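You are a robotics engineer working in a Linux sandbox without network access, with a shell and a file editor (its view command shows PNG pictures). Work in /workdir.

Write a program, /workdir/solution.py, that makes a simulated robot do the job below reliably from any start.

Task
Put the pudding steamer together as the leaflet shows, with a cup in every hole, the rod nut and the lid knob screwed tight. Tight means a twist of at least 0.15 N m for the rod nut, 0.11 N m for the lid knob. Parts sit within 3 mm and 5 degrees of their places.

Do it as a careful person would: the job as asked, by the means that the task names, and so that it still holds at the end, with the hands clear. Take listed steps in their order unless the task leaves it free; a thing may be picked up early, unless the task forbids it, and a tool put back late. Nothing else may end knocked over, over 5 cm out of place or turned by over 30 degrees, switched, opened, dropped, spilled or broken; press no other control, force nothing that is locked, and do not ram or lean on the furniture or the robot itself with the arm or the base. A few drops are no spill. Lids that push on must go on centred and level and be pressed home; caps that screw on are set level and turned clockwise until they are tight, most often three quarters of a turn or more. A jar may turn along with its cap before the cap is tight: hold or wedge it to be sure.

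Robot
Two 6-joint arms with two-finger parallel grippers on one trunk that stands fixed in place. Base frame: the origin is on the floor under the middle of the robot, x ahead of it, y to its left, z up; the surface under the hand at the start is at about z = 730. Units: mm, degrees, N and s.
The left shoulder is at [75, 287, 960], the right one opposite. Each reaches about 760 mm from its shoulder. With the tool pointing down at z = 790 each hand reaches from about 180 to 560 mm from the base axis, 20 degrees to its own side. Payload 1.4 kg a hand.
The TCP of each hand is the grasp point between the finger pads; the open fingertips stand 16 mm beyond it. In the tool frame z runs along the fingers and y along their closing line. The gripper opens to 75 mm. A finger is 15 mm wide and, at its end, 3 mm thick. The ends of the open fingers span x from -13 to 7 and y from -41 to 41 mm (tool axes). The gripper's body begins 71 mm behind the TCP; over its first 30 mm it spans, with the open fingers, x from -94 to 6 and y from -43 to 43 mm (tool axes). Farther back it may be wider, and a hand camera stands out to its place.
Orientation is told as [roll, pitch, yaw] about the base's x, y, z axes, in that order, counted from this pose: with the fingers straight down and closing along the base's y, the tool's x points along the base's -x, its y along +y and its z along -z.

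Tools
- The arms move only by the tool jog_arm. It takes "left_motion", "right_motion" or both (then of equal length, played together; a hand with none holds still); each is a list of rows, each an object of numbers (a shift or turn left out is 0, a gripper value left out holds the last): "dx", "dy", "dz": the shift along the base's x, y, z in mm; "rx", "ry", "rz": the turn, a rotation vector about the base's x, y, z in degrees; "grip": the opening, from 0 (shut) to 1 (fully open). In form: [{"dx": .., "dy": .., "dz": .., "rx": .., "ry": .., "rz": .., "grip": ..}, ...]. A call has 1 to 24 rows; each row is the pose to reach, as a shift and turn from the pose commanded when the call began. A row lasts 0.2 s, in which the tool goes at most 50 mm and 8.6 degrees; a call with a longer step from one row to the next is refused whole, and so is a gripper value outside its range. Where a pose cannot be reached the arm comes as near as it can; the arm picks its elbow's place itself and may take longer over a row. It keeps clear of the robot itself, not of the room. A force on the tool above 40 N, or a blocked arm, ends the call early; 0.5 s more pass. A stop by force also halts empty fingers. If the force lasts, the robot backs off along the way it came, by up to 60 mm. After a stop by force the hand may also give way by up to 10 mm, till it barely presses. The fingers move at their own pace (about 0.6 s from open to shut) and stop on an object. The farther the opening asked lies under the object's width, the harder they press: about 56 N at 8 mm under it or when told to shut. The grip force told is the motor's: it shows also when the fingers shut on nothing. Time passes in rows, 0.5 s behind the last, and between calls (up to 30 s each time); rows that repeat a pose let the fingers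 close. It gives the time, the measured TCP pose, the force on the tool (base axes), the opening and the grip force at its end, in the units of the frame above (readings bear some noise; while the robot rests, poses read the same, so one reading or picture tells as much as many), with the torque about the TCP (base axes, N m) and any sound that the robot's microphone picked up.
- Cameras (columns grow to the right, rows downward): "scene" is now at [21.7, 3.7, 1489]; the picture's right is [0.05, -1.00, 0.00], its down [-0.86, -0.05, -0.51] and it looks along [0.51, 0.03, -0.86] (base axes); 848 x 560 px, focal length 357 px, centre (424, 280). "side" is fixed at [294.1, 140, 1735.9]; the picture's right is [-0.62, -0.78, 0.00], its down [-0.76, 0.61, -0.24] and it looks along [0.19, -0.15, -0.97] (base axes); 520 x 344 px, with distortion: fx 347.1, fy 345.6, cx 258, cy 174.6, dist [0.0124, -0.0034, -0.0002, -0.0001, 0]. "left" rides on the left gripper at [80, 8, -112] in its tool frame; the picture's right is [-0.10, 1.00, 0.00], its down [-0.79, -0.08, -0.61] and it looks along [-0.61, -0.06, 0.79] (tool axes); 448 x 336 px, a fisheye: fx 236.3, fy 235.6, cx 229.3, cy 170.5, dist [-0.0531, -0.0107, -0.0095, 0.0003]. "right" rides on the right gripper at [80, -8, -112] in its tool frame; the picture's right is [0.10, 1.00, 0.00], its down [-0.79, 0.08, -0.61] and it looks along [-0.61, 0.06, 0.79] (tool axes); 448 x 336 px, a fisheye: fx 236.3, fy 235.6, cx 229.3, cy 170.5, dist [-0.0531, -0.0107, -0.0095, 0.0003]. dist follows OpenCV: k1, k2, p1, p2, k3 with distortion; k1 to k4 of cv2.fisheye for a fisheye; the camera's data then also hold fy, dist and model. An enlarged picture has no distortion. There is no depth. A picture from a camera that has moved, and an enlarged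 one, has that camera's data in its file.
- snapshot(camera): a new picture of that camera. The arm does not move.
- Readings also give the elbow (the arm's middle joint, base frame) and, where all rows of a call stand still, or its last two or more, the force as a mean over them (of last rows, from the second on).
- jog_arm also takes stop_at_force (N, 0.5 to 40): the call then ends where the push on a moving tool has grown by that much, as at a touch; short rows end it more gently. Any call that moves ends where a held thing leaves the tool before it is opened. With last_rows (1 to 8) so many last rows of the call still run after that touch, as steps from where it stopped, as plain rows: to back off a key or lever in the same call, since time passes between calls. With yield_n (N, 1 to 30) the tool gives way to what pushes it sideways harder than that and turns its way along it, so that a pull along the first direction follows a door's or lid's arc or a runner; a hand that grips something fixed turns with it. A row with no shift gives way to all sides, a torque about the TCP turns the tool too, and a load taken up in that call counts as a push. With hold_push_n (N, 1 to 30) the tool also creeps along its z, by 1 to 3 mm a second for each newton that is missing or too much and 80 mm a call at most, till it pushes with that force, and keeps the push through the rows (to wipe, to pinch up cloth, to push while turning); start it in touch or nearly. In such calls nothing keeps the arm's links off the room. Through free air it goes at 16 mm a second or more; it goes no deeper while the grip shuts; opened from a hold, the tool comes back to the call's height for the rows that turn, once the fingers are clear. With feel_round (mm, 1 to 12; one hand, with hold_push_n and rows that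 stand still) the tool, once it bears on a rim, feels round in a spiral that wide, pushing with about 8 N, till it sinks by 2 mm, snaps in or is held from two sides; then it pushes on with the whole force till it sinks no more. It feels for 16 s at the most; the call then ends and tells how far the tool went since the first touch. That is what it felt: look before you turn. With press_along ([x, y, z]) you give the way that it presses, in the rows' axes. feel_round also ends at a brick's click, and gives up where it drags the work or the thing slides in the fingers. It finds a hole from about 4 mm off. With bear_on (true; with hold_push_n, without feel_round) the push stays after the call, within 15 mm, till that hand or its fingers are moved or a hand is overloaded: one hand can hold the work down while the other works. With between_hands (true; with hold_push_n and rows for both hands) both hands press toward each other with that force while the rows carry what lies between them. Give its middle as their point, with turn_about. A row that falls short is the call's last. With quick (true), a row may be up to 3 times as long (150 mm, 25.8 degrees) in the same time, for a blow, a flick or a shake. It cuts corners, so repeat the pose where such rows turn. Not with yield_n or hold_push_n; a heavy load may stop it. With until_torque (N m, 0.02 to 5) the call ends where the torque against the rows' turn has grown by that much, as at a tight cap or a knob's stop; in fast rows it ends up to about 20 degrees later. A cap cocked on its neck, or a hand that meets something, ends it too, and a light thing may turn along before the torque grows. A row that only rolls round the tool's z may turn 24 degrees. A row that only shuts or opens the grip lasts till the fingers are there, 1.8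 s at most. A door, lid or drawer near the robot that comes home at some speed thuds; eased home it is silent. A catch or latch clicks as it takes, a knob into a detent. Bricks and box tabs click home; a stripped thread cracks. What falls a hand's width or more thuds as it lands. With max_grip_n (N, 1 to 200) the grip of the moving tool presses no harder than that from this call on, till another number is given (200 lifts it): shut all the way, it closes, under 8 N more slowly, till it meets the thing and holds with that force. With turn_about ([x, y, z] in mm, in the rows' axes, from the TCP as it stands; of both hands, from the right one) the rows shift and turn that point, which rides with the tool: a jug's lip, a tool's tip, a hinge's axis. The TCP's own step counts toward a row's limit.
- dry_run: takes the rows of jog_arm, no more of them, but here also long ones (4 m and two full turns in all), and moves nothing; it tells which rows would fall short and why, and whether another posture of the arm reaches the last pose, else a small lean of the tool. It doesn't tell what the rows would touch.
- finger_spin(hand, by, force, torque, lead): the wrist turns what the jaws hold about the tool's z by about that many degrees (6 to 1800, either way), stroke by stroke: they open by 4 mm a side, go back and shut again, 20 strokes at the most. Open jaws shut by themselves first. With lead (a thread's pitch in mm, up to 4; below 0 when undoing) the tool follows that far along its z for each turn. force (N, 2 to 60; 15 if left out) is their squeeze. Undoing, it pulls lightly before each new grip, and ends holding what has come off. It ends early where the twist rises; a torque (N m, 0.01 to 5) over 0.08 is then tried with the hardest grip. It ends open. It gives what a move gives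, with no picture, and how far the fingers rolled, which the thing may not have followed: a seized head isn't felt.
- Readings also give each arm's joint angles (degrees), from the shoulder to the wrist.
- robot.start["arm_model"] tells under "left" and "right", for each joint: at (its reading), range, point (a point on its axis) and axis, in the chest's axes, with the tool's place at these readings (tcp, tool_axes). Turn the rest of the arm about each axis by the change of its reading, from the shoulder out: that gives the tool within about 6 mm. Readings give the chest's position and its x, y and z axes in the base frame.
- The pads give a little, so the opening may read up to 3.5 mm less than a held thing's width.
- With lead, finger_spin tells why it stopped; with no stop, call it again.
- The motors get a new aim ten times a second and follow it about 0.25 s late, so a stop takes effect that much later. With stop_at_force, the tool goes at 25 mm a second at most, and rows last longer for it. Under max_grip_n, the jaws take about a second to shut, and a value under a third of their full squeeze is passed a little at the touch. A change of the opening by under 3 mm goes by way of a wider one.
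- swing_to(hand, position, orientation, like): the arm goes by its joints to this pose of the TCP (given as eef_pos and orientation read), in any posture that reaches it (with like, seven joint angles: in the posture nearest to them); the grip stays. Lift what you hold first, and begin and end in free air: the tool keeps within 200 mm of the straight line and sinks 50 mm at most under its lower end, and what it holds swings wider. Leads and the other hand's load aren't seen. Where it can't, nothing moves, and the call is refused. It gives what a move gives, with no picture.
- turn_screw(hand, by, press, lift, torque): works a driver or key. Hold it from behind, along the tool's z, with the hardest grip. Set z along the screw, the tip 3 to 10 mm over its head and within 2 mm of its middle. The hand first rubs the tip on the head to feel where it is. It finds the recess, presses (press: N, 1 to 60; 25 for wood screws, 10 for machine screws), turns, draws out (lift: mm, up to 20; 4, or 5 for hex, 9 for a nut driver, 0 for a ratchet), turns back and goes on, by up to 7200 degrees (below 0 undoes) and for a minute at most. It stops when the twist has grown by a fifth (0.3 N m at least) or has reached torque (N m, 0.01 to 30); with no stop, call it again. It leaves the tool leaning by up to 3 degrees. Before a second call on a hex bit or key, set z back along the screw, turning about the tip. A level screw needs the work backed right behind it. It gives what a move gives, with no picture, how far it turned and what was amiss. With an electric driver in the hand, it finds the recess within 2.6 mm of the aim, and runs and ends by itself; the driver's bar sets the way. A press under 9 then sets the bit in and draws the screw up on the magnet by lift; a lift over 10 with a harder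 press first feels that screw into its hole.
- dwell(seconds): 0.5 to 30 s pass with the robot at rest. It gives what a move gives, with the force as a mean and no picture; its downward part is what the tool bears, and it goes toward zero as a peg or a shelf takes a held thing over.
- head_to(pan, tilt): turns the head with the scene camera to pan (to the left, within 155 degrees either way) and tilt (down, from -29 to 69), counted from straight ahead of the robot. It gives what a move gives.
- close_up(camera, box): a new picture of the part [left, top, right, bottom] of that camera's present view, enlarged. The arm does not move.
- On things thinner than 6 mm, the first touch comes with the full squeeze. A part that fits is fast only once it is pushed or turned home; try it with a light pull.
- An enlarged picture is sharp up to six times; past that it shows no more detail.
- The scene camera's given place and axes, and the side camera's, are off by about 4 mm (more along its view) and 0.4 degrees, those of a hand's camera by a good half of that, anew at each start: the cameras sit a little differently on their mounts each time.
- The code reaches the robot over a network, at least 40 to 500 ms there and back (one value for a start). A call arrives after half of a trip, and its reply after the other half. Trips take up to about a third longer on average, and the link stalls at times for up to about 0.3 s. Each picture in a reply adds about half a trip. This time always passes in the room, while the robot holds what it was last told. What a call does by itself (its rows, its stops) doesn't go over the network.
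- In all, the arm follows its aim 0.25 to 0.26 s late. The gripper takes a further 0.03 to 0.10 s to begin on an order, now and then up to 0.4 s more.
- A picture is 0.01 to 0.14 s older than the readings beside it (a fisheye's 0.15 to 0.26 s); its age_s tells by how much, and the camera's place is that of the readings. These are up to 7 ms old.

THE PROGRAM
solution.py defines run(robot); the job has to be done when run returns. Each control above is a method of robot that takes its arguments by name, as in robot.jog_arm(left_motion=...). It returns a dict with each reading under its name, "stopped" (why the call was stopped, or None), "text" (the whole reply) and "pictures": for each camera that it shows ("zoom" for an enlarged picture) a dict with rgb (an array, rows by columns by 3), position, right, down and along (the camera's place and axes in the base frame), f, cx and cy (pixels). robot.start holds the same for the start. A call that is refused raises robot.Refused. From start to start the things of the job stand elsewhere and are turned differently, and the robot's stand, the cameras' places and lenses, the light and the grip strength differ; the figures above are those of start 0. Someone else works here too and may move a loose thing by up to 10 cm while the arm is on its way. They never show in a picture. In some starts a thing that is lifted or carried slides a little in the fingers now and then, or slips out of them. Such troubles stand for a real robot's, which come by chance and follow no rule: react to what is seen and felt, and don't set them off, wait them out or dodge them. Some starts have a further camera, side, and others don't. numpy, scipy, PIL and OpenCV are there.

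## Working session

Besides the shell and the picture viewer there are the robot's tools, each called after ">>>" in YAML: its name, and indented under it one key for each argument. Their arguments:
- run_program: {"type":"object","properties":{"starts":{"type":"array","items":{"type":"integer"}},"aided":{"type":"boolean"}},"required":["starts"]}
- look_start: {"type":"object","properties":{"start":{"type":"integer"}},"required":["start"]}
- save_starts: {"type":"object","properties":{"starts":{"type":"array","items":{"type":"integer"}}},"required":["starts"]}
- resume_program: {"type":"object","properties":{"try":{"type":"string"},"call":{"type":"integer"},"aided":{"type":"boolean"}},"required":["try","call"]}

Start 0 reads:
clock: 0.0
left_eef_pos: [260.7, 78.6, 1004.1]
left_orientation: [-0.5, 0.1, -0.2]
left_force: [0.6, -0.8, 0.0]
left_torque: [0.02, 0.02, 0.04]
left_width: 75.1
left_gripper_force: 0.0
left_joint angles: [41.9, 12.7, 0.0, 84.9, 82.0, 89.6, 41.7]
left_elbow: [117.8, 248.1, 1217.8]
right_eef_pos: [325.9, -223.0, 970.5]
right_orientation: [0.4, -0.1, 0.0]
right_force: [-0.2, 0.2, -0.4]
right_torque: [0.02, -0.01, -0.01]
right_width: 75.1
right_gripper_force: 0.0
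right_joint angles: [13.8, 10.1, 0.0, 95.7, 74.0, 89.7, 13.8]
right_elbow: [124.1, -283.9, 1220.0]
chest position: [0.0, -0.1, 960.0]
chest axes: [[1.0, 0.0, 0.0], [0.0, 1.0, 0.0], [0.0, 0.0, 1.0]]
head pan, tilt: [3.1, 59.6]
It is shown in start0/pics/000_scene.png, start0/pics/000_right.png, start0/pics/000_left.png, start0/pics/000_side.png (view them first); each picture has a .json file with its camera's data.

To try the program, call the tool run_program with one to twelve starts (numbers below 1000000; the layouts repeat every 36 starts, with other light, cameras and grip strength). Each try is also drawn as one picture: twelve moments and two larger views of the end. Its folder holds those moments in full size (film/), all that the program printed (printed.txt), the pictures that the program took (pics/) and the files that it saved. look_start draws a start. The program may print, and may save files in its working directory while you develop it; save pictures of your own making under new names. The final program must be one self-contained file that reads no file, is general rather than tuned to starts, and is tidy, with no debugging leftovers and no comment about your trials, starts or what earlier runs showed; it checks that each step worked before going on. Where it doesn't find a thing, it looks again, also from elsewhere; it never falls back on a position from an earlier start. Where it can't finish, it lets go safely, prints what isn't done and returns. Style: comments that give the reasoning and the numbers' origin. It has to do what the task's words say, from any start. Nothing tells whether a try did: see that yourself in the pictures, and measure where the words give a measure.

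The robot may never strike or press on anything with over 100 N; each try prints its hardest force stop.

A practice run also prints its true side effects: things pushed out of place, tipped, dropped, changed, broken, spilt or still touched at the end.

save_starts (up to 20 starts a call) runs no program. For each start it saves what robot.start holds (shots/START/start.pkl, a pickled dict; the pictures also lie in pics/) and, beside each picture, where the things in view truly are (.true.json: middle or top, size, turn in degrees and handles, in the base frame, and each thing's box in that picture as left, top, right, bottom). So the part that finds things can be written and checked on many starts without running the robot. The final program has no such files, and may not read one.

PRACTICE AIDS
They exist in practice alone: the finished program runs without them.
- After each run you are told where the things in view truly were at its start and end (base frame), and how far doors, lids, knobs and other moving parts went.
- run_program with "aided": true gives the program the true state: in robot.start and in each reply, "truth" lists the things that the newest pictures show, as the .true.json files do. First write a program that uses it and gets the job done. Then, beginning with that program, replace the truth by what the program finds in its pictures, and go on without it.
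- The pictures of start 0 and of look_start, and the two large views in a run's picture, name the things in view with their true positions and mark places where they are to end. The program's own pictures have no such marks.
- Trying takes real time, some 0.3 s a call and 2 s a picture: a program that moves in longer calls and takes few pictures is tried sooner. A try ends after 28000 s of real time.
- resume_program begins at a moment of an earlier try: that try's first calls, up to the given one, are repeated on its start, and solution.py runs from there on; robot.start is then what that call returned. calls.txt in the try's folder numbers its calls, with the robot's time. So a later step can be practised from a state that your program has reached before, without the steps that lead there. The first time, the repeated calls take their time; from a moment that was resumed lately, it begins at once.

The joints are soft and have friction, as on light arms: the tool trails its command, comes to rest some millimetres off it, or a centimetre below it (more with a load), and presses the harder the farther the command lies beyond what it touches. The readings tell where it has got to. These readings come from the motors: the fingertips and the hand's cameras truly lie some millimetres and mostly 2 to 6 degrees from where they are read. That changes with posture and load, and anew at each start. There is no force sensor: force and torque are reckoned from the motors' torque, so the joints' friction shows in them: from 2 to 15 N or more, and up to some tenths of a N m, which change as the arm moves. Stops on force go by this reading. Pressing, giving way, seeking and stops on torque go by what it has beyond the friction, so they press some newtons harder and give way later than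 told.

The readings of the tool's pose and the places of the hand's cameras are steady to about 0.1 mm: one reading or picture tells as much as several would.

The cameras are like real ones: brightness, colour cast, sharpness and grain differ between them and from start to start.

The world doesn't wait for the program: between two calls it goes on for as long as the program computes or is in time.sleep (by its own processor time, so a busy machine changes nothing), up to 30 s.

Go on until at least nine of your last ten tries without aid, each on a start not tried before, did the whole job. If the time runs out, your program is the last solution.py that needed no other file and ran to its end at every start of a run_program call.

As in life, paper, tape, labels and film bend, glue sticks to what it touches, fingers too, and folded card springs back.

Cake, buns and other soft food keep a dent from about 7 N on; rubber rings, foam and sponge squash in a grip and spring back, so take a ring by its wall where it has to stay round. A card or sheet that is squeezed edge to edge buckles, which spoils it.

```bash
cd /workdir; ls -laR . | head -60; for f in start0/pics/*.json; do echo $f; cat $f; echo; done; nproc; free -g; python3 -V
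```

```text
.:
total 16
drwxr-xr-x  4 agent agent 4096 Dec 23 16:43 .
drwxr-xr-x 22 root  root  4096 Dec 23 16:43 ..
drwxr-xr-x  2 agent agent 4096 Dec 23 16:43 pics
drwxr-xr-x  3 agent agent 4096 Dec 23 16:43 start0

./pics:
total 8
drwxr-xr-x 2 agent agent 4096 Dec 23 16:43 .
drwxr-xr-x 4 agent agent 4096 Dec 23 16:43 ..

./start0:
total 12
drwxr-xr-x 3 agent agent 4096 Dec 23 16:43 .
drwxr-xr-x 4 agent agent 4096 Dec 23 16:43 ..
drwxr-xr-x 2 agent agent 4096 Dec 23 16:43 pics

./start0/pics:
total 1288
drwxr-xr-x 2 agent agent   4096 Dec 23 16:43 .
drwxr-xr-x 3 agent agent   4096 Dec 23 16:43 ..
-rw-r--r-- 1 agent agent    272 Jan  1  1970 000_left.json
-rw-r--r-- 1 agent agent 241192 Jan  1  1970 000_left.png
-rw-r--r-- 1 agent agent    273 Jan  1  1970 000_right.json
-rw-r--r-- 1 agent agent 228995 Jan  1  1970 000_right.png
-rw-r--r-- 1 agent agent    192 Jan  1  1970 000_scene.json
-rw-r--r-- 1 agent agent 525402 Jan  1  1970 000_scene.png
-rw-r--r-- 1 agent agent    277 Jan  1  1970 000_side.json
-rw-r--r-- 1 agent agent 292710 Jan  1  1970 000_side.png
start0/pics/000_left.json
{"position": [179.9, 87.5, 1115.6], "right": [0.0999, 0.995, -0.0103], "down": [0.7878, -0.0727, 0.6117], "along": [0.6079, -0.0693, -0.791], "f": 236.3, "cx": 229.3, "cy": 170.5, "fy": 235.6, "dist": [-0.0531, -0.0107, -0.0095, 0.0003], "model": "fisheye", "age_s": 0.19}
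start0/pics/000_right.json
{"position": [245.5, -231.7, 1082.2], "right": [-0.0979, 0.9951, 0.0055], "down": [0.786, 0.074, 0.6138], "along": [0.6104, 0.0645, -0.7895], "f": 236.3, "cx": 229.3, "cy": 170.5, "fy": 235.6, "dist": [-0.0531, -0.0107, -0.0095, 0.0003], "model": "fisheye", "age_s": 0.199}
start0/pics/000_scene.json
{"position": [21.7, 3.7, 1489.0], "right": [0.0537, -0.9986, 0.0], "down": [-0.8609, -0.0463, -0.5067], "along": [0.506, 0.0272, -0.8621], "f": 357.4, "cx": 424.0, "cy": 280.0, "age_s": 0.119}
start0/pics/000_side.json
{"position": [294.1, 140.0, 1735.9], "right": [-0.6247, -0.7809, 0.0], "down": [-0.7572, 0.6057, -0.2445], "along": [0.1909, -0.1527, -0.9696], "f": 347.1, "cx": 258.0, "cy": 174.6, "fy": 345.6, "dist": [0.0124, -0.0034, -0.0002, -0.0001, 0], "model": "radial", "age_s": 0.132}
2
               total        used        free      shared  buff/cache   available
Mem:               3           0           3           0           0           3
Swap:              0           0           0
Python 3.13.15
```

View /workdir/start0/pics/000_scene.png

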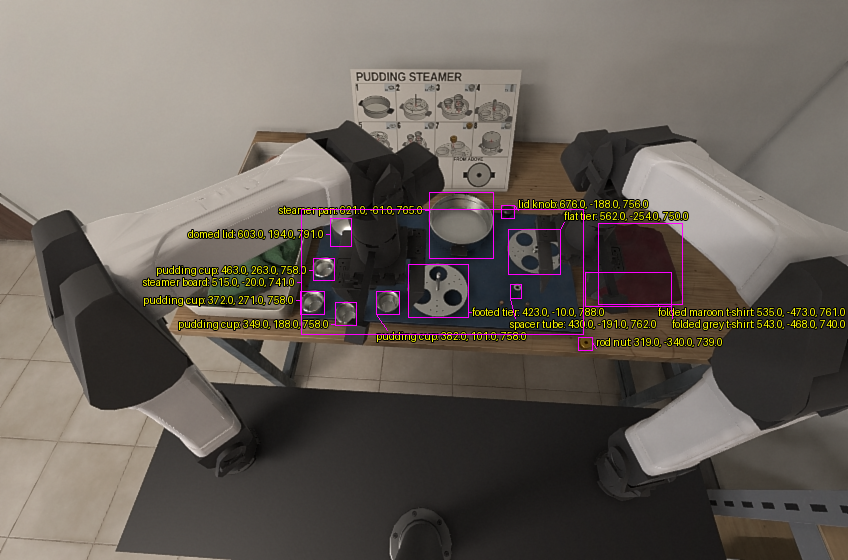

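View /workdir/start0/pics/000_right.png

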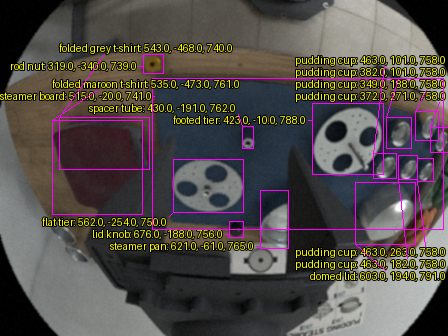

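View /workdir/start0/pics/000_left.png

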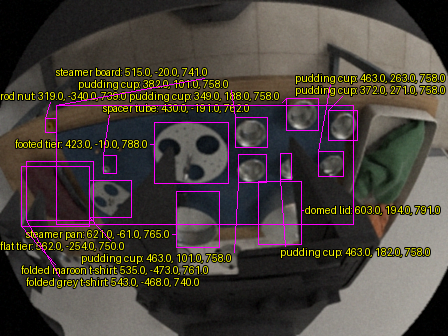

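View /workdir/start0/pics/000_side.png

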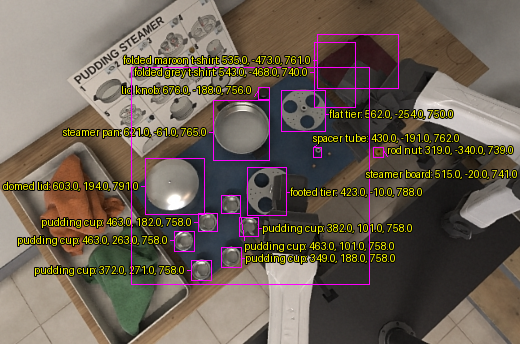

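>>> save_starts:
  starts: [0,1,2,3,4,5,6,7,8,9,10,11,12,13,14,15,16,17,18,19]

```text
shots/0: start.pkl, pics/000_scene.true.json, pics/000_right.true.json, pics/000_left.true.json, pics/000_side.true.json
shots/1: start.pkl, pics/000_scene.true.json, pics/000_right.true.json, pics/000_left.true.json, pics/000_side.true.json
shots/2: start.pkl, pics/000_scene.true.json, pics/000_right.true.json, pics/000_left.true.json, pics/000_side.true.json
shots/3: start.pkl, pics/000_scene.true.json, pics/000_right.true.json, pics/000_left.true.json, pics/000_side.true.json
shots/4: start.pkl, pics/000_scene.true.json, pics/000_right.true.json, pics/000_left.true.json, pics/000_side.true.json
shots/5: start.pkl, pics/000_scene.true.json, pics/000_right.true.json, pics/000_left.true.json, pics/000_side.true.json
shots/6: start.pkl, pics/000_scene.true.json, pics/000_right.true.json, pics/000_left.true.json, pics/000_side.true.json
shots/7: start.pkl, pics/000_scene.true.json, pics/000_right.true.json, pics/000_left.true.json, pics/000_side.true.json
shots/8: start.pkl, pics/000_scene.true.json, pics/000_right.true.json, pics/000_left.true.json, pics/000_side.true.json
shots/9: start.pkl, pics/000_scene.true.json, pics/000_right.true.json, pics/000_left.true.json, pics/000_side.true.json
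shots/10: start.pkl, pics/000_scene.true.json, pics/000_right.true.json, pics/000_left.true.json, pics/000_side.true.json
shots/11: start.pkl, pics/000_scene.true.json, pics/000_right.true.json, pics/000_left.true.json, pics/000_side.true.json
shots/12: start.pkl, pics/000_scene.true.json, pics/000_right.true.json, pics/000_left.true.json, pics/000_side.true.json
shots/13: start.pkl, pics/000_scene.true.json, pics/000_right.true.json, pics/000_left.true.json, pics/000_side.true.json
shots/14: start.pkl, pics/000_scene.true.json, pics/000_right.true.json, pics/000_left.true.json, pics/000_side.true.json
shots/15: start.pkl, pics/000_scene.true.json, pics/000_right.true.json, pics/000_left.true.json, pics/000_side.true.json
shots/16: start.pkl, pics/000_scene.true.json, pics/000_right.true.json, pics/000_left.true.json, pics/000_side.true.json
shots/17: start.pkl, pics/000_scene.true.json, pics/000_right.true.json, pics/000_left.true.json, pics/000_side.true.json
shots/18: start.pkl, pics/000_scene.true.json, pics/000_right.true.json, pics/000_left.true.json, pics/000_side.true.json
shots/19: start.pkl, pics/000_scene.true.json, pics/000_right.true.json, pics/000_left.true.json, pics/000_side.true.json
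```

```bash
cd /workdir; cat > solution.py <<'EOF'
import pickle, numpy as np
from PIL import Image
def run(robot):
    s = robot.start
    for k,v in s.items():
        if k not in ('pictures',): print(k, v)
    print(dir(robot))
    r = robot.jog_arm(left_motion=[dict(dy=40*i, dx=-5*i) for i in range(1,9)], right_motion=[dict(dy=-25*i, dx=-10*i) for i in range(1,9)])
    print(r['text'])
    print(r.keys(), r['pictures'].keys())
    r = robot.head_to(pan=0, tilt=45)
    print(r['text'])
    r = robot.snapshot(camera='scene')
    print(r['text'])
    p = r['pictures']['scene']
    def proj(P):
        d = np.array(P)-np.array(p['position'])
        z = d@np.array(p['along'])
        return p['cx']+p['f']*(d@np.array(p['right']))/z, p['cy']+p['f']*(d@np.array(p['down']))/z
    u,v = proj([800,0,850])
    print(u,v)
    for box in ([u-110,v-80,u+110,v+80],[u-90,v-70,u+10,v],[u-10,v-70,u+90,v],[u-90,v-10,u+10,v+60],[u-10,v-10,u+90,v+60]):
        r = robot.close_up(camera='scene', box=[int(b) for b in box])
        print(r['text'])
        print({k:(v if k!='rgb' else v.shape) for k,v in r['pictures']['zoom'].items()})
EOF
```

```text
(no output)
```

>>> run_program:
  starts: [0]
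  aided: true

```text
start 0: the program ran to its end; ended at 7 s after 8 calls; force stops 0; side effects: none; picture: runs/002_start0/film.png
truly, at the start (base frame, mm): steamer pan middle [621.0, -61.0, 765.0], turned 178.0 degrees; footed tier middle [423.0, -10.0, 788.0], turned -90.0 degrees; spacer tube middle [430.0, -191.0, 762.0], turned -92.0 degrees; flat tier middle [562.0, -254.0, 750.0], turned -173.0 degrees; pudding cup middle [372.0, 271.0, 758.0], turned -7.0 degrees; pudding cup middle [349.0, 188.0, 758.0], turned 81.0 degrees; pudding cup middle [382.0, 101.0, 758.0], turned 90.0 degrees; pudding cup middle [463.0, 263.0, 758.0], turned 90.0 degrees; pudding cup middle [463.0, 182.0, 758.0], turned 90.0 degrees; pudding cup middle [463.0, 101.0, 758.0], turned 90.0 degrees; domed lid middle [603.0, 194.0, 791.0], turned -103.0 degrees; rod nut middle [319.0, -340.0, 739.0], turned 82.0 degrees; lid knob middle [676.0, -188.0, 756.0], turned -136.0 degrees; steamer board middle [515.0, -20.0, 741.0], turned -90.0 degrees; folded maroon t-shirt middle [535.0, -473.0, 761.0], turned -89.0 degrees; folded grey t-shirt middle [543.0, -468.0, 740.0], turned -91.0 degrees
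truly, at the end (base frame, mm): steamer pan middle [621.0, -61.0, 765.0], turned 178.0 degrees; footed tier middle [423.0, -10.0, 788.0], turned -90.0 degrees; spacer tube middle [430.0, -191.0, 762.0], turned -92.0 degrees; flat tier middle [562.0, -254.0, 750.0], turned -173.0 degrees; pudding cup middle [372.0, 271.0, 758.0], turned -7.0 degrees; pudding cup middle [349.0, 188.0, 758.0], turned 81.0 degrees; pudding cup middle [382.0, 101.0, 758.0], turned 90.0 degrees; pudding cup middle [463.0, 263.0, 758.0], turned 90.0 degrees; pudding cup middle [463.0, 182.0, 758.0], turned 90.0 degrees; pudding cup middle [463.0, 101.0, 758.0], turned 90.0 degrees; domed lid middle [603.0, 194.0, 791.0], turned -103.0 degrees; rod nut middle [319.0, -340.0, 739.0], turned 82.0 degrees; lid knob middle [676.0, -188.0, 756.0], turned -136.0 degrees; folded maroon t-shirt middle [535.0, -473.0, 761.0], turned -89.0 degrees; green t-shirt middle [486.0, 440.0, 760.0], its own corners (two of the hem, then the upper outer ends) [[507.0, 485.0, 736.0], [473.0, 433.0, 761.0], [575.0, 529.0, 736.0], [403.0, 470.0, 735.0]], the middle of its top edge [583.0, 360.0, 737.0], 20% lying open; folded grey t-shirt middle [543.0, -468.0, 740.0], turned -91.0 degrees
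bout the tool's z of", "right joints allow a turn about the tool's z of", 'chest position', 'chest axes', 'head pan, tilt', 'truth', 'pictures']) dict_keys([])
clock: 3.8
left_eef_pos: [218.0, 398.8, 1004.2]
left_orientation: [0.4, 0.5, 0.0]
left_force: [-0.6, -0.2, 0.6]
left_torque: [0.03, 0.01, 0.02]
left_width: 75.1
left_gripper_force: 0.1
left_joint angles: [-25.6, -9.9, 0.0, 108.2, 81.9, 90.6, -25.6]
left_elbow: [37.0, 289.0, 1220.0]
right_eef_pos: [244.4, -424.1, 970.4]
right_orientation: [-0.1, 0.2, -0.1]
right_force: [1.0, 0.2, 0.5]
right_torque: [-0.05, 0.03, 0.02]
right_width: 75.1
right_gripper_force: 0.0
right_joint angles: [-28.4, -2.4, 0.0, 109.2, 73.4, 90.2, -28.3]
right_elbow: [68.0, -304.1, 1224.1]
chest position: [0.0, -0.1, 960.0]
chest axes: [[1.0, 0.0, 0.0], [0.0, 1.0, 0.0], [0.0, 0.0, 1.0]]
head pan, tilt: [0.0, 45.0]
taken
423.9457087174488 253.78708893015107
3.50 times; it has an f, cx and cy of its own
{'position': array([  36.3,   -0. , 1508.2]), 'right': array([-2.e-04, -1.e+00,  0.e+00]), 'down': array([-7.065e-01,  1.000e-04, -7.077e-01]), 'along': array([ 7.077e-01, -1.000e-04, -7.065e-01]), 'f': 1250.9, 'cx': 427.5, 'cy': 374.5, 'age_s': 0.105, 'rgb': (560, 848, 3)}
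8.00 times; it has an f, cx and cy of its own
{'position': array([  36.3,   -0. , 1508.2]), 'right': array([-2.e-04, -1.e+00,  0.e+00]), 'down': array([-7.065e-01,  1.000e-04, -7.077e-01]), 'along': array([ 7.077e-01, -1.000e-04, -7.065e-01]), 'f': 2859.2, 'cx': 752.0, 'cy': 776.0, 'age_s': 0.133, 'rgb': (560, 848, 3)}
8.00 times; it has an f, cx and cy of its own
{'position': array([  36.3,   -0. , 1508.2]), 'right': array([-2.e-04, -1.e+00,  0.e+00]), 'down': array([-7.065e-01,  1.000e-04, -7.077e-01]), 'along': array([ 7.077e-01, -1.000e-04, -7.065e-01]), 'f': 2859.2, 'cx': 112.0, 'cy': 776.0, 'age_s': 0.117, 'rgb': (560, 848, 3)}
8.00 times; it has an f, cx and cy of its own
{'position': array([  36.3,   -0. , 1508.2]), 'right': array([-2.e-04, -1.e+00,  0.e+00]), 'down': array([-7.065e-01,  1.000e-04, -7.077e-01]), 'along': array([ 7.077e-01, -1.000e-04, -7.065e-01]), 'f': 2859.2, 'cx': 752.0, 'cy': 296.0, 'age_s': 0.101, 'rgb': (560, 848, 3)}
8.00 times; it has an f, cx and cy of its own
{'position': array([  36.3,   -0. , 1508.2]), 'right': array([-2.e-04, -1.e+00,  0.e+00]), 'down': array([-7.065e-01,  1.000e-04, -7.077e-01]), 'along': array([ 7.077e-01, -1.000e-04, -7.065e-01]), 'f': 2859.2, 'cx': 112.0, 'cy': 296.0, 'age_s': 0.109, 'rgb': (560, 848, 3)}
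```

```bash
cd /workdir; ls -R runs | head -50; cat runs/002_start0/printed.txt | head -c 9000; cat runs/002_start0/calls.txt; cat shots/0/pics/000_scene.true.json
```

```text
runs:
002_start0

runs/002_start0:
calls.txt
film
film.png
pics
printed.txt
solution.py

runs/002_start0/film:
00_0s.png
01_0s.png
02_0s.png
03_4s.png
04_4s.png
05_4s.png
06_4s.png
07_4s.png
08_4s.png
09_7s.png
10_7s.png
11_7s.png

runs/002_start0/pics:
000_left.json
000_left.png
000_right.json
000_right.png
000_scene.json
000_scene.png
000_side.json
000_side.png
003_scene.json
003_scene.png
004_zoom.json
004_zoom.png
005_zoom.json
005_zoom.png
006_zoom.json
006_zoom.png
007_zoom.json
007_zoom.png
008_zoom.json
008_zoom.png
stopped None
text clock: 0.0
left_eef_pos: [260.7, 78.6, 1004.1]
left_orientation: [-0.5, 0.1, -0.2]
left_force: [0.6, -0.8, 0.0]
left_torque: [0.02, 0.02, 0.04]
left_width: 75.1
left_gripper_force: 0.0
left_joint angles: [41.9, 12.7, 0.0, 84.9, 82.0, 89.6, 41.7]
left_elbow: [117.8, 248.1, 1217.8]
right_eef_pos: [325.9, -223.0, 970.5]
right_orientation: [0.4, -0.1, 0.0]
right_force: [-0.2, 0.2, -0.4]
right_torque: [0.02, -0.01, -0.01]
right_width: 75.1
right_gripper_force: 0.0
right_joint angles: [13.8, 10.1, 0.0, 95.7, 74.0, 89.7, 13.8]
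right_elbow: [124.1, -283.9, 1220.0]
chest position: [0.0, -0.1, 960.0]
chest axes: [[1.0, 0.0, 0.0], [0.0, 1.0, 0.0], [0.0, 0.0, 1.0]]
head pan, tilt: [3.1, 59.6]
clock 0.0
left_eef_pos [260.7, 78.6, 1004.1]
left_orientation [-0.5, 0.1, -0.2]
left_force [0.6, -0.8, 0.0]
left_torque [0.02, 0.02, 0.04]
left_width 75.1
left_gripper_force 0.0
left_joint angles [41.9, 12.7, 0.0, 84.9, 82.0, 89.6, 41.7]
left_elbow [117.8, 248.1, 1217.8]
right_eef_pos [325.9, -223.0, 970.5]
right_orientation [0.4, -0.1, 0.0]
right_force [-0.2, 0.2, -0.4]
right_torque [0.02, -0.01, -0.01]
right_width 75.1
right_gripper_force 0.0
right_joint angles [13.8, 10.1, 0.0, 95.7, 74.0, 89.7, 13.8]
right_elbow [124.1, -283.9, 1220.0]
chest position [0.0, -0.1, 960.0]
chest axes [[1.0, 0.0, 0.0], [0.0, 1.0, 0.0], [0.0, 0.0, 1.0]]
head pan, tilt [3.1, 59.6]
truth [{'name': 'steamer pan', 'centre': [621.0, -61.0, 765.0], 'size': [210.0, 162.0, 46.0], 'yaw': 178.0, 'tilt': 0, 'foot_top_z': [742.0, 788.0]}, {'name': 'footed tier', 'centre': [423.0, -10.0, 788.0], 'size': [138.0, 138.0, 93.0], 'yaw': -90.0, 'tilt': 0, 'foot_top_z': [742.0, 835.0]}, {'name': 'spacer tube', 'centre': [430.0, -191.0, 762.0], 'size': [16.0, 16.0, 40.0], 'yaw': -92.0, 'tilt': 0, 'foot_top_z': [742.0, 782.0]}, {'name': 'flat tier', 'centre': [562.0, -254.0, 750.0], 'size': [138.0, 138.0, 16.0], 'yaw': -173.0, 'tilt': 0, 'foot_top_z': [742.0, 758.0]}, {'name': 'pudding cup', 'centre': [372.0, 271.0, 758.0], 'size': [51.0, 48.0, 32.0], 'yaw': -7.0, 'tilt': 0, 'foot_top_z': [742.0, 774.0]}, {'name': 'pudding cup', 'centre': [349.0, 188.0, 758.0], 'size': [51.0, 48.0, 32.0], 'yaw': 81.0, 'tilt': 0, 'foot_top_z': [742.0, 774.0]}, {'name': 'pudding cup', 'centre': [382.0, 101.0, 758.0], 'size': [51.0, 48.0, 32.0], 'yaw': 90.0, 'tilt': 0,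 'foot_top_z': [742.0, 774.0]}, {'name': 'pudding cup', 'centre': [463.0, 263.0, 758.0], 'size': [51.0, 48.0, 32.0], 'yaw': 90.0, 'tilt': 0, 'foot_top_z': [742.0, 774.0]}, {'name': 'pudding cup', 'centre': [463.0, 182.0, 758.0], 'size': [51.0, 48.0, 32.0], 'yaw': 90.0, 'tilt': 0, 'foot_top_z': [742.0, 774.0]}, {'name': 'pudding cup', 'centre': [463.0, 101.0, 758.0], 'size': [51.0, 48.0, 32.0], 'yaw': 90.0, 'tilt': 0, 'foot_top_z': [742.0, 774.0]}, {'name': 'domed lid', 'centre': [603.0, 194.0, 791.0], 'size': [153.0, 153.0, 98.0], 'yaw': -103.0, 'tilt': 0, 'foot_top_z': [742.0, 840.0]}, {'name': 'rod nut', 'centre': [319.0, -340.0, 739.0], 'size': [25.0, 24.0, 18.0], 'yaw': 82.0, 'tilt': 0, 'foot_top_z': [730.0, 748.0]}, {'name': 'lid knob', 'centre': [676.0, -188.0, 756.0], 'size': [32.0, 32.0, 28.0], 'yaw': -136.0, 'tilt': 0, 'foot_top_z': [742.0, 769.0]}, {'name': 'steamer board', 'centre': [515.0, -20.0, 741.0], 'size': [640.0, 340.0, 22.0], 'yaw': -90.0, 'tilt': 0, 'foot_top_z': [730.0, 752.0]}, {'name': 'folded maroon t-shirt', 'centre': [535.0, -473.0, 761.0], 'size': [215.0, 244.0, 21.0], 'yaw': -89.0, 'tilt': 0, 'foot_top_z': [751.0, 771.0]}, {'name': 'folded grey t-shirt', 'centre': [543.0, -468.0, 740.0], 'size': [215.0, 244.0, 21.0], 'yaw': -91.0, 'tilt': 0, 'foot_top_z': [728.0, 752.0]}]
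arm_model {'left': {'at': [41.94, 12.71, 0.0, 84.94, 82.04, 89.57, 41.74], 'range': [[-148.0, 173.0], [-88.0, 118.0], [0.0, 0.0], [2.0, 175.0], [-88.0, 88.0], [2.0, 178.0], [-118.0, 118.0]], 'point': [[60.0, 300.0, -40.9], [74.9, 286.6, 0.0], [74.9, 286.6, 0.0], [118.1, 247.8, 257.5], [304.6, 80.2, 284.4], [334.3, 53.5, 210.6], [304.9, 79.6, 175.1]], 'axis': [[0.0, 0.0, -1.0], [0.6683, 0.7439, 0.0], [0.0, 0.0, 0.0], [0.6683, 0.7439, 0.0], [0.6683, 0.7439, 0.0], [0.7438, -0.6683, 0.0055], [0.001, 0.0093, 1.0]], 'slides': [False, False, False, False, False, False, False], 'tcp': [260.8, 78.5, 44.1], 'tool_axes': [[-1.0, 0.0034, 0.001], [0.0034, 1.0, -0.0093], [-0.001, -0.0093, -1.0]]}, 'right': {'at': [13.75, 10.08, 0.0, 95.75, 73.97, 89.67, 13.77], 'range': [[-148.0, 173.0], [-88.0, 118.0], [0.0, 0.0], [2.0, 175.0], [-88.0, 88.0], [2.0, 178.0], [-118.0, 118.0]], 'point': [[60.0, -300.0, -40.9], [79.4, -295.2, 0.0], [79.4, -295.2, 0.0], [124.3, -284.2, 259.9], [369.2, -224.3, 250.8], [407.8, -214.9, 176.9], [369.5, -224.1, 141.5]], 'axis': [[0.0, 0.0, 1.0], [-0.2377, 0.9713, 0.0], [0.0, 0.0, 0.0], [-0.2377, 0.9713, 0.0], [-0.2377, 0.9713, 0.0], [-0.9713, -0.2377, -0.0034], [0.0019, 0.0064, -1.0]], 'slides': [False, False, False, False, False, False, False], 'tcp': [325.7, -223.2, 10.4], 'tool_axes': [[-1.0, 0.0003, -0.0019], [0.0003, 1.0, 0.0064], [0.0019, 0.0064, -1.0]]}}
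['Refused', '__class__', '__delattr__', '__dict__', '__dir__', '__doc__', '__eq__', '__firstlineno__', '__format__', '__ge__', '__getattr__', '__getattribute__', '__getstate__', '__gt__', '__hash__', '__init__', '__init_subclass__', '__le__', '__lt__', '__module__', '__ne__', '__new__', '__reduce__', '__reduce_ex__', '__repr__', '__setattr__', '__sizeof__', '__static_attributes__', '__str__', '__subclasshook__', '__weakref__', '_answer', '_n', 'start']
clock: 2.3
left_eef_pos: [218.1, 399.1, 1004.2]
left_orientation: [0.4, 0.4, 0.0]
left_force: [0.2, -0.8, -0.9]
left_torque: [0.02, 0.0, 0.07]
left_width: 75.1
left_gripper_force: 0.0
left_joint angles: [-25.7, -9.9, 0.0, 108.2, 81.9, 90.6, -25.7]
left_elbow: [37.0, 289.0, 1220.0]
right_eef_pos: [244.4, -424.4, 970.4]
right_orientation: [-0.1, 0.2, -0.1]
right_force: [-1.4, 1.2, -0.7]
right_torque: [-0.05, 0.04, -0.04]
right_width: 75.1
right_gripper_force: 0.0
right_joint angles: [-28.4, -2.4, 0.0, 109.2, 73.4, 90.2, -28.3]
right_elbow: [68.0, -304.1, 1224.1]
left joints allow a turn about the tool's z of: [90.0, -160.0]
right joints allow a turn about the tool's z of: [160.0, -90.0]
chest position: [0.0, -0.1, 960.0]
chest axes: [[1.0, 0.0, 0.0], [0.0, 1.0, 0.0], [0.0, 0.0, 1.0]]
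head pan, tilt: [3.1, 59.6]
dict_keys(['stopped', 'text', 'clock', 'left_eef_pos', 'left_orientation', 'left_force', 'left_torque', 'left_width', 'left_gripper_force', 'left_joint angles', 'left_elbow', 'right_eef_pos', 'right_orientation', 'right_force', 'right_torque', 'right_width', 'right_gripper_force', 'right_joint angles', 'right_elbow', "left joints allow a turn about the tool's z of", "right joints allow a turn about the tool's z of", 'chest position', 'chest axes', 'head pan, tilt', 'truth', 'pictures']) dict_keys([])
clock: 3.8
left_eef_pos: [218.0, 398.8, 1004.2]
left_orientation: [0.4, 0.5, 0.0]
left_force: [-0.6, -0.2, 0.6]
left_torque: [0.03, 0.01, 0.02]
left_width: 75.1
left_gripper_force: 0.1
left_joint angles: [-25.6, -9.9, 0.0, 108.2, 81.9, 90.6, -25.6]
left_elbow: [37.0, 289.0, 1220.0]
right_eef_pos: [244.4, -424.1, 970.4]
right_orientation: [-0.1, 0.2, -0.1]
right_force: [1.0, 0.2, 0.5]
right_torque: [-0.05, 0.03, 0.02]
right_width: 75.1
right_gripper_force: 0.0
right_joint angles: [-28.4, -2.4, 0.0, 109.2, 73.4, 90.2, -28.3]
right_elbow: [68.0, -304.1, 1224.1]
chest position: [0.0, -0.1, 960.0]
chest axes: [[1.0, 0.0, 0.0], [0.0, 1.0, 0.0], [0.0, 0.0, 1.0]]
head pan, tilt: [0.0, 45.0]
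taken
423.9457087174488 253.78708893015107
3.50 times; it has an f, cx and cy of its own
{'position': array([  36.3,   -0. , 1508.2]), 'right': array([-2.e-04, -1.e+00,  0.e+00]), 'down': array([-7.065e-01,  1.000e-04, -7.077e-01]), 'along': array([ 7.077e-01, -1.000e-04, -7.065e-01]), 'f': 1250.9, 'cx': 427.5, 'cy': 374.5, 'age_s': 0.105, 'rgb': (560, 848, 3)}
8.00 times; it has an f, cx and cy of its own
{'position': array([  36.3,   -0. , 1508.2]), 'right': array([-2.e-04, -1.e+00,  0.e+00]), 'down': array([-7.065e-01,  1.000e-04, -7.077e-01]), 'along': array([ 7.077e-01, -1.000e-04, -7.065e-01]), 'f': 2859.2, 'cx': 752.0, 'cy': 776.0, 'age_s': 0.133, 'rgb': (560, 848, 3)}
8.00 times; it has an f, cx and cy of its own
{'position': array([  36.3,   -0. , 1508.2]), 'right': array([-2.e-04, -1.e+00,  0.e+00]), 'down': array([-7.065e-01,  1.000e-04, -7.077e-01]), 'along': array([ 7.077e-01, -1.000e-04, -7.065e-01]), 'f': 2859.2, 'cx': 112.0, 'cy': 776.0, 'age_s': 0.117, 'rgb': (560, 848, 3)}
8.00 times; it has an f, cx and cy of its own
{'position': array([  36.3,   -0. , 1508.2]), 'right': array([-2.e-04, -1.e+00,  0.e+00]), 'down': array([-7.065e-01,  1.000e-04, -7.077e-01]), 'along': array([ 7.077e-01, -1.000e-04, -7.065e-01]), 'f': 2859.2, 'cx': 752.0, 'cy': 296.0, 'age_s': 0.101, 'rgb': (560, 848, 3)}
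8.00 times; it has an f, cx and cy of its own
{'position': array([  36.3,   -0. , 1508.2]), 'right': array([-2.e-04, -1.e+00,  0.e+00]), 1 2.3 s jog_arm
2 3.8 s head_to
3 4.1 s snapshot
4 4.5 s close_up
5 5.0 s close_up
6 5.4 s close_up
7 5.9 s close_up
8 6.3 s close_up
{"time_s": 0.0, "things": [{"name": "steamer pan", "centre": [621.0, -61.0, 765.0], "size": [210.0, 162.0, 46.0], "yaw": 178.0, "tilt": 0, "foot_top_z": [742.0, 788.0], "box": [429, 192, 493, 258]}, {"name": "footed tier", "centre": [423.0, -10.0, 788.0], "size": [138.0, 138.0, 93.0], "yaw": -90.0, "tilt": 0, "foot_top_z": [742.0, 835.0], "box": [408, 264, 468, 317]}, {"name": "spacer tube", "centre": [430.0, -191.0, 762.0], "size": [16.0, 16.0, 40.0], "yaw": -92.0, "tilt": 0, "foot_top_z": [742.0, 782.0], "box": [510, 284, 521, 298]}, {"name": "flat tier", "centre": [562.0, -254.0, 750.0], "size": [138.0, 138.0, 16.0], "yaw": -173.0, "tilt": 0, "foot_top_z": [742.0, 758.0], "box": [508, 229, 560, 274]}, {"name": "pudding cup", "centre": [372.0, 271.0, 758.0], "size": [51.0, 48.0, 32.0], "yaw": -7.0, "tilt": 0, "foot_top_z": [742.0, 774.0], "box": [300, 291, 324, 314]}, {"name": "pudding cup", "centre": [349.0, 188.0, 758.0], "size": [51.0, 48.0, 32.0], "yaw": 81.0, "tilt": 0, "foot_top_z": [742.0, 774.0], "box": [335, 302, 356, 325]}, {"name": "pudding cup", "centre": [382.0, 101.0, 758.0], "size": [51.0, 48.0, 32.0], "yaw": 90.0, "tilt": 0, "foot_top_z": [742.0, 774.0], "box": [376, 291, 399, 314]}, {"name": "pudding cup", "centre": [463.0, 263.0, 758.0], "size": [51.0, 48.0, 32.0], "yaw": 90.0, "tilt": 0, "foot_top_z": [742.0, 774.0], "box": [313, 258, 334, 280]}, {"name": "pudding cup", "centre": [463.0, 182.0, 758.0], "size": [51.0, 48.0, 32.0], "yaw": 90.0, "tilt": 0, "foot_top_z": [742.0, 774.0]},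 {"name": "pudding cup", "centre": [463.0, 101.0, 758.0], "size": [51.0, 48.0, 32.0], "yaw": 90.0, "tilt": 0, "foot_top_z": [742.0, 774.0]}, {"name": "domed lid", "centre": [603.0, 194.0, 791.0], "size": [153.0, 153.0, 98.0], "yaw": -103.0, "tilt": 0, "foot_top_z": [742.0, 840.0], "box": [330, 218, 351, 246]}, {"name": "rod nut", "centre": [319.0, -340.0, 739.0], "size": [25.0, 24.0, 18.0], "yaw": 82.0, "tilt": 0, "foot_top_z": [730.0, 748.0], "box": [578, 337, 592, 350]}, {"name": "lid knob", "centre": [676.0, -188.0, 756.0], "size": [32.0, 32.0, 28.0], "yaw": -136.0, "tilt": 0, "foot_top_z": [742.0, 769.0], "box": [501, 205, 514, 218]}, {"name": "steamer board", "centre": [515.0, -20.0, 741.0], "size": [640.0, 340.0, 22.0], "yaw": -90.0, "tilt": 0, "foot_top_z": [730.0, 752.0], "box": [301, 209, 583, 334]}, {"name": "folded maroon t-shirt", "centre": [535.0, -473.0, 761.0], "size": [215.0, 244.0, 21.0], "yaw": -89.0, "tilt": 0, "foot_top_z": [751.0, 771.0], "box": [598, 223, 682, 304]}, {"name": "folded grey t-shirt", "centre": [543.0, -468.0, 740.0], "size": [215.0, 244.0, 21.0], "yaw": -91.0, "tilt": 0, "foot_top_z": [728.0, 752.0], "box": [585, 272, 671, 306]}]}
```

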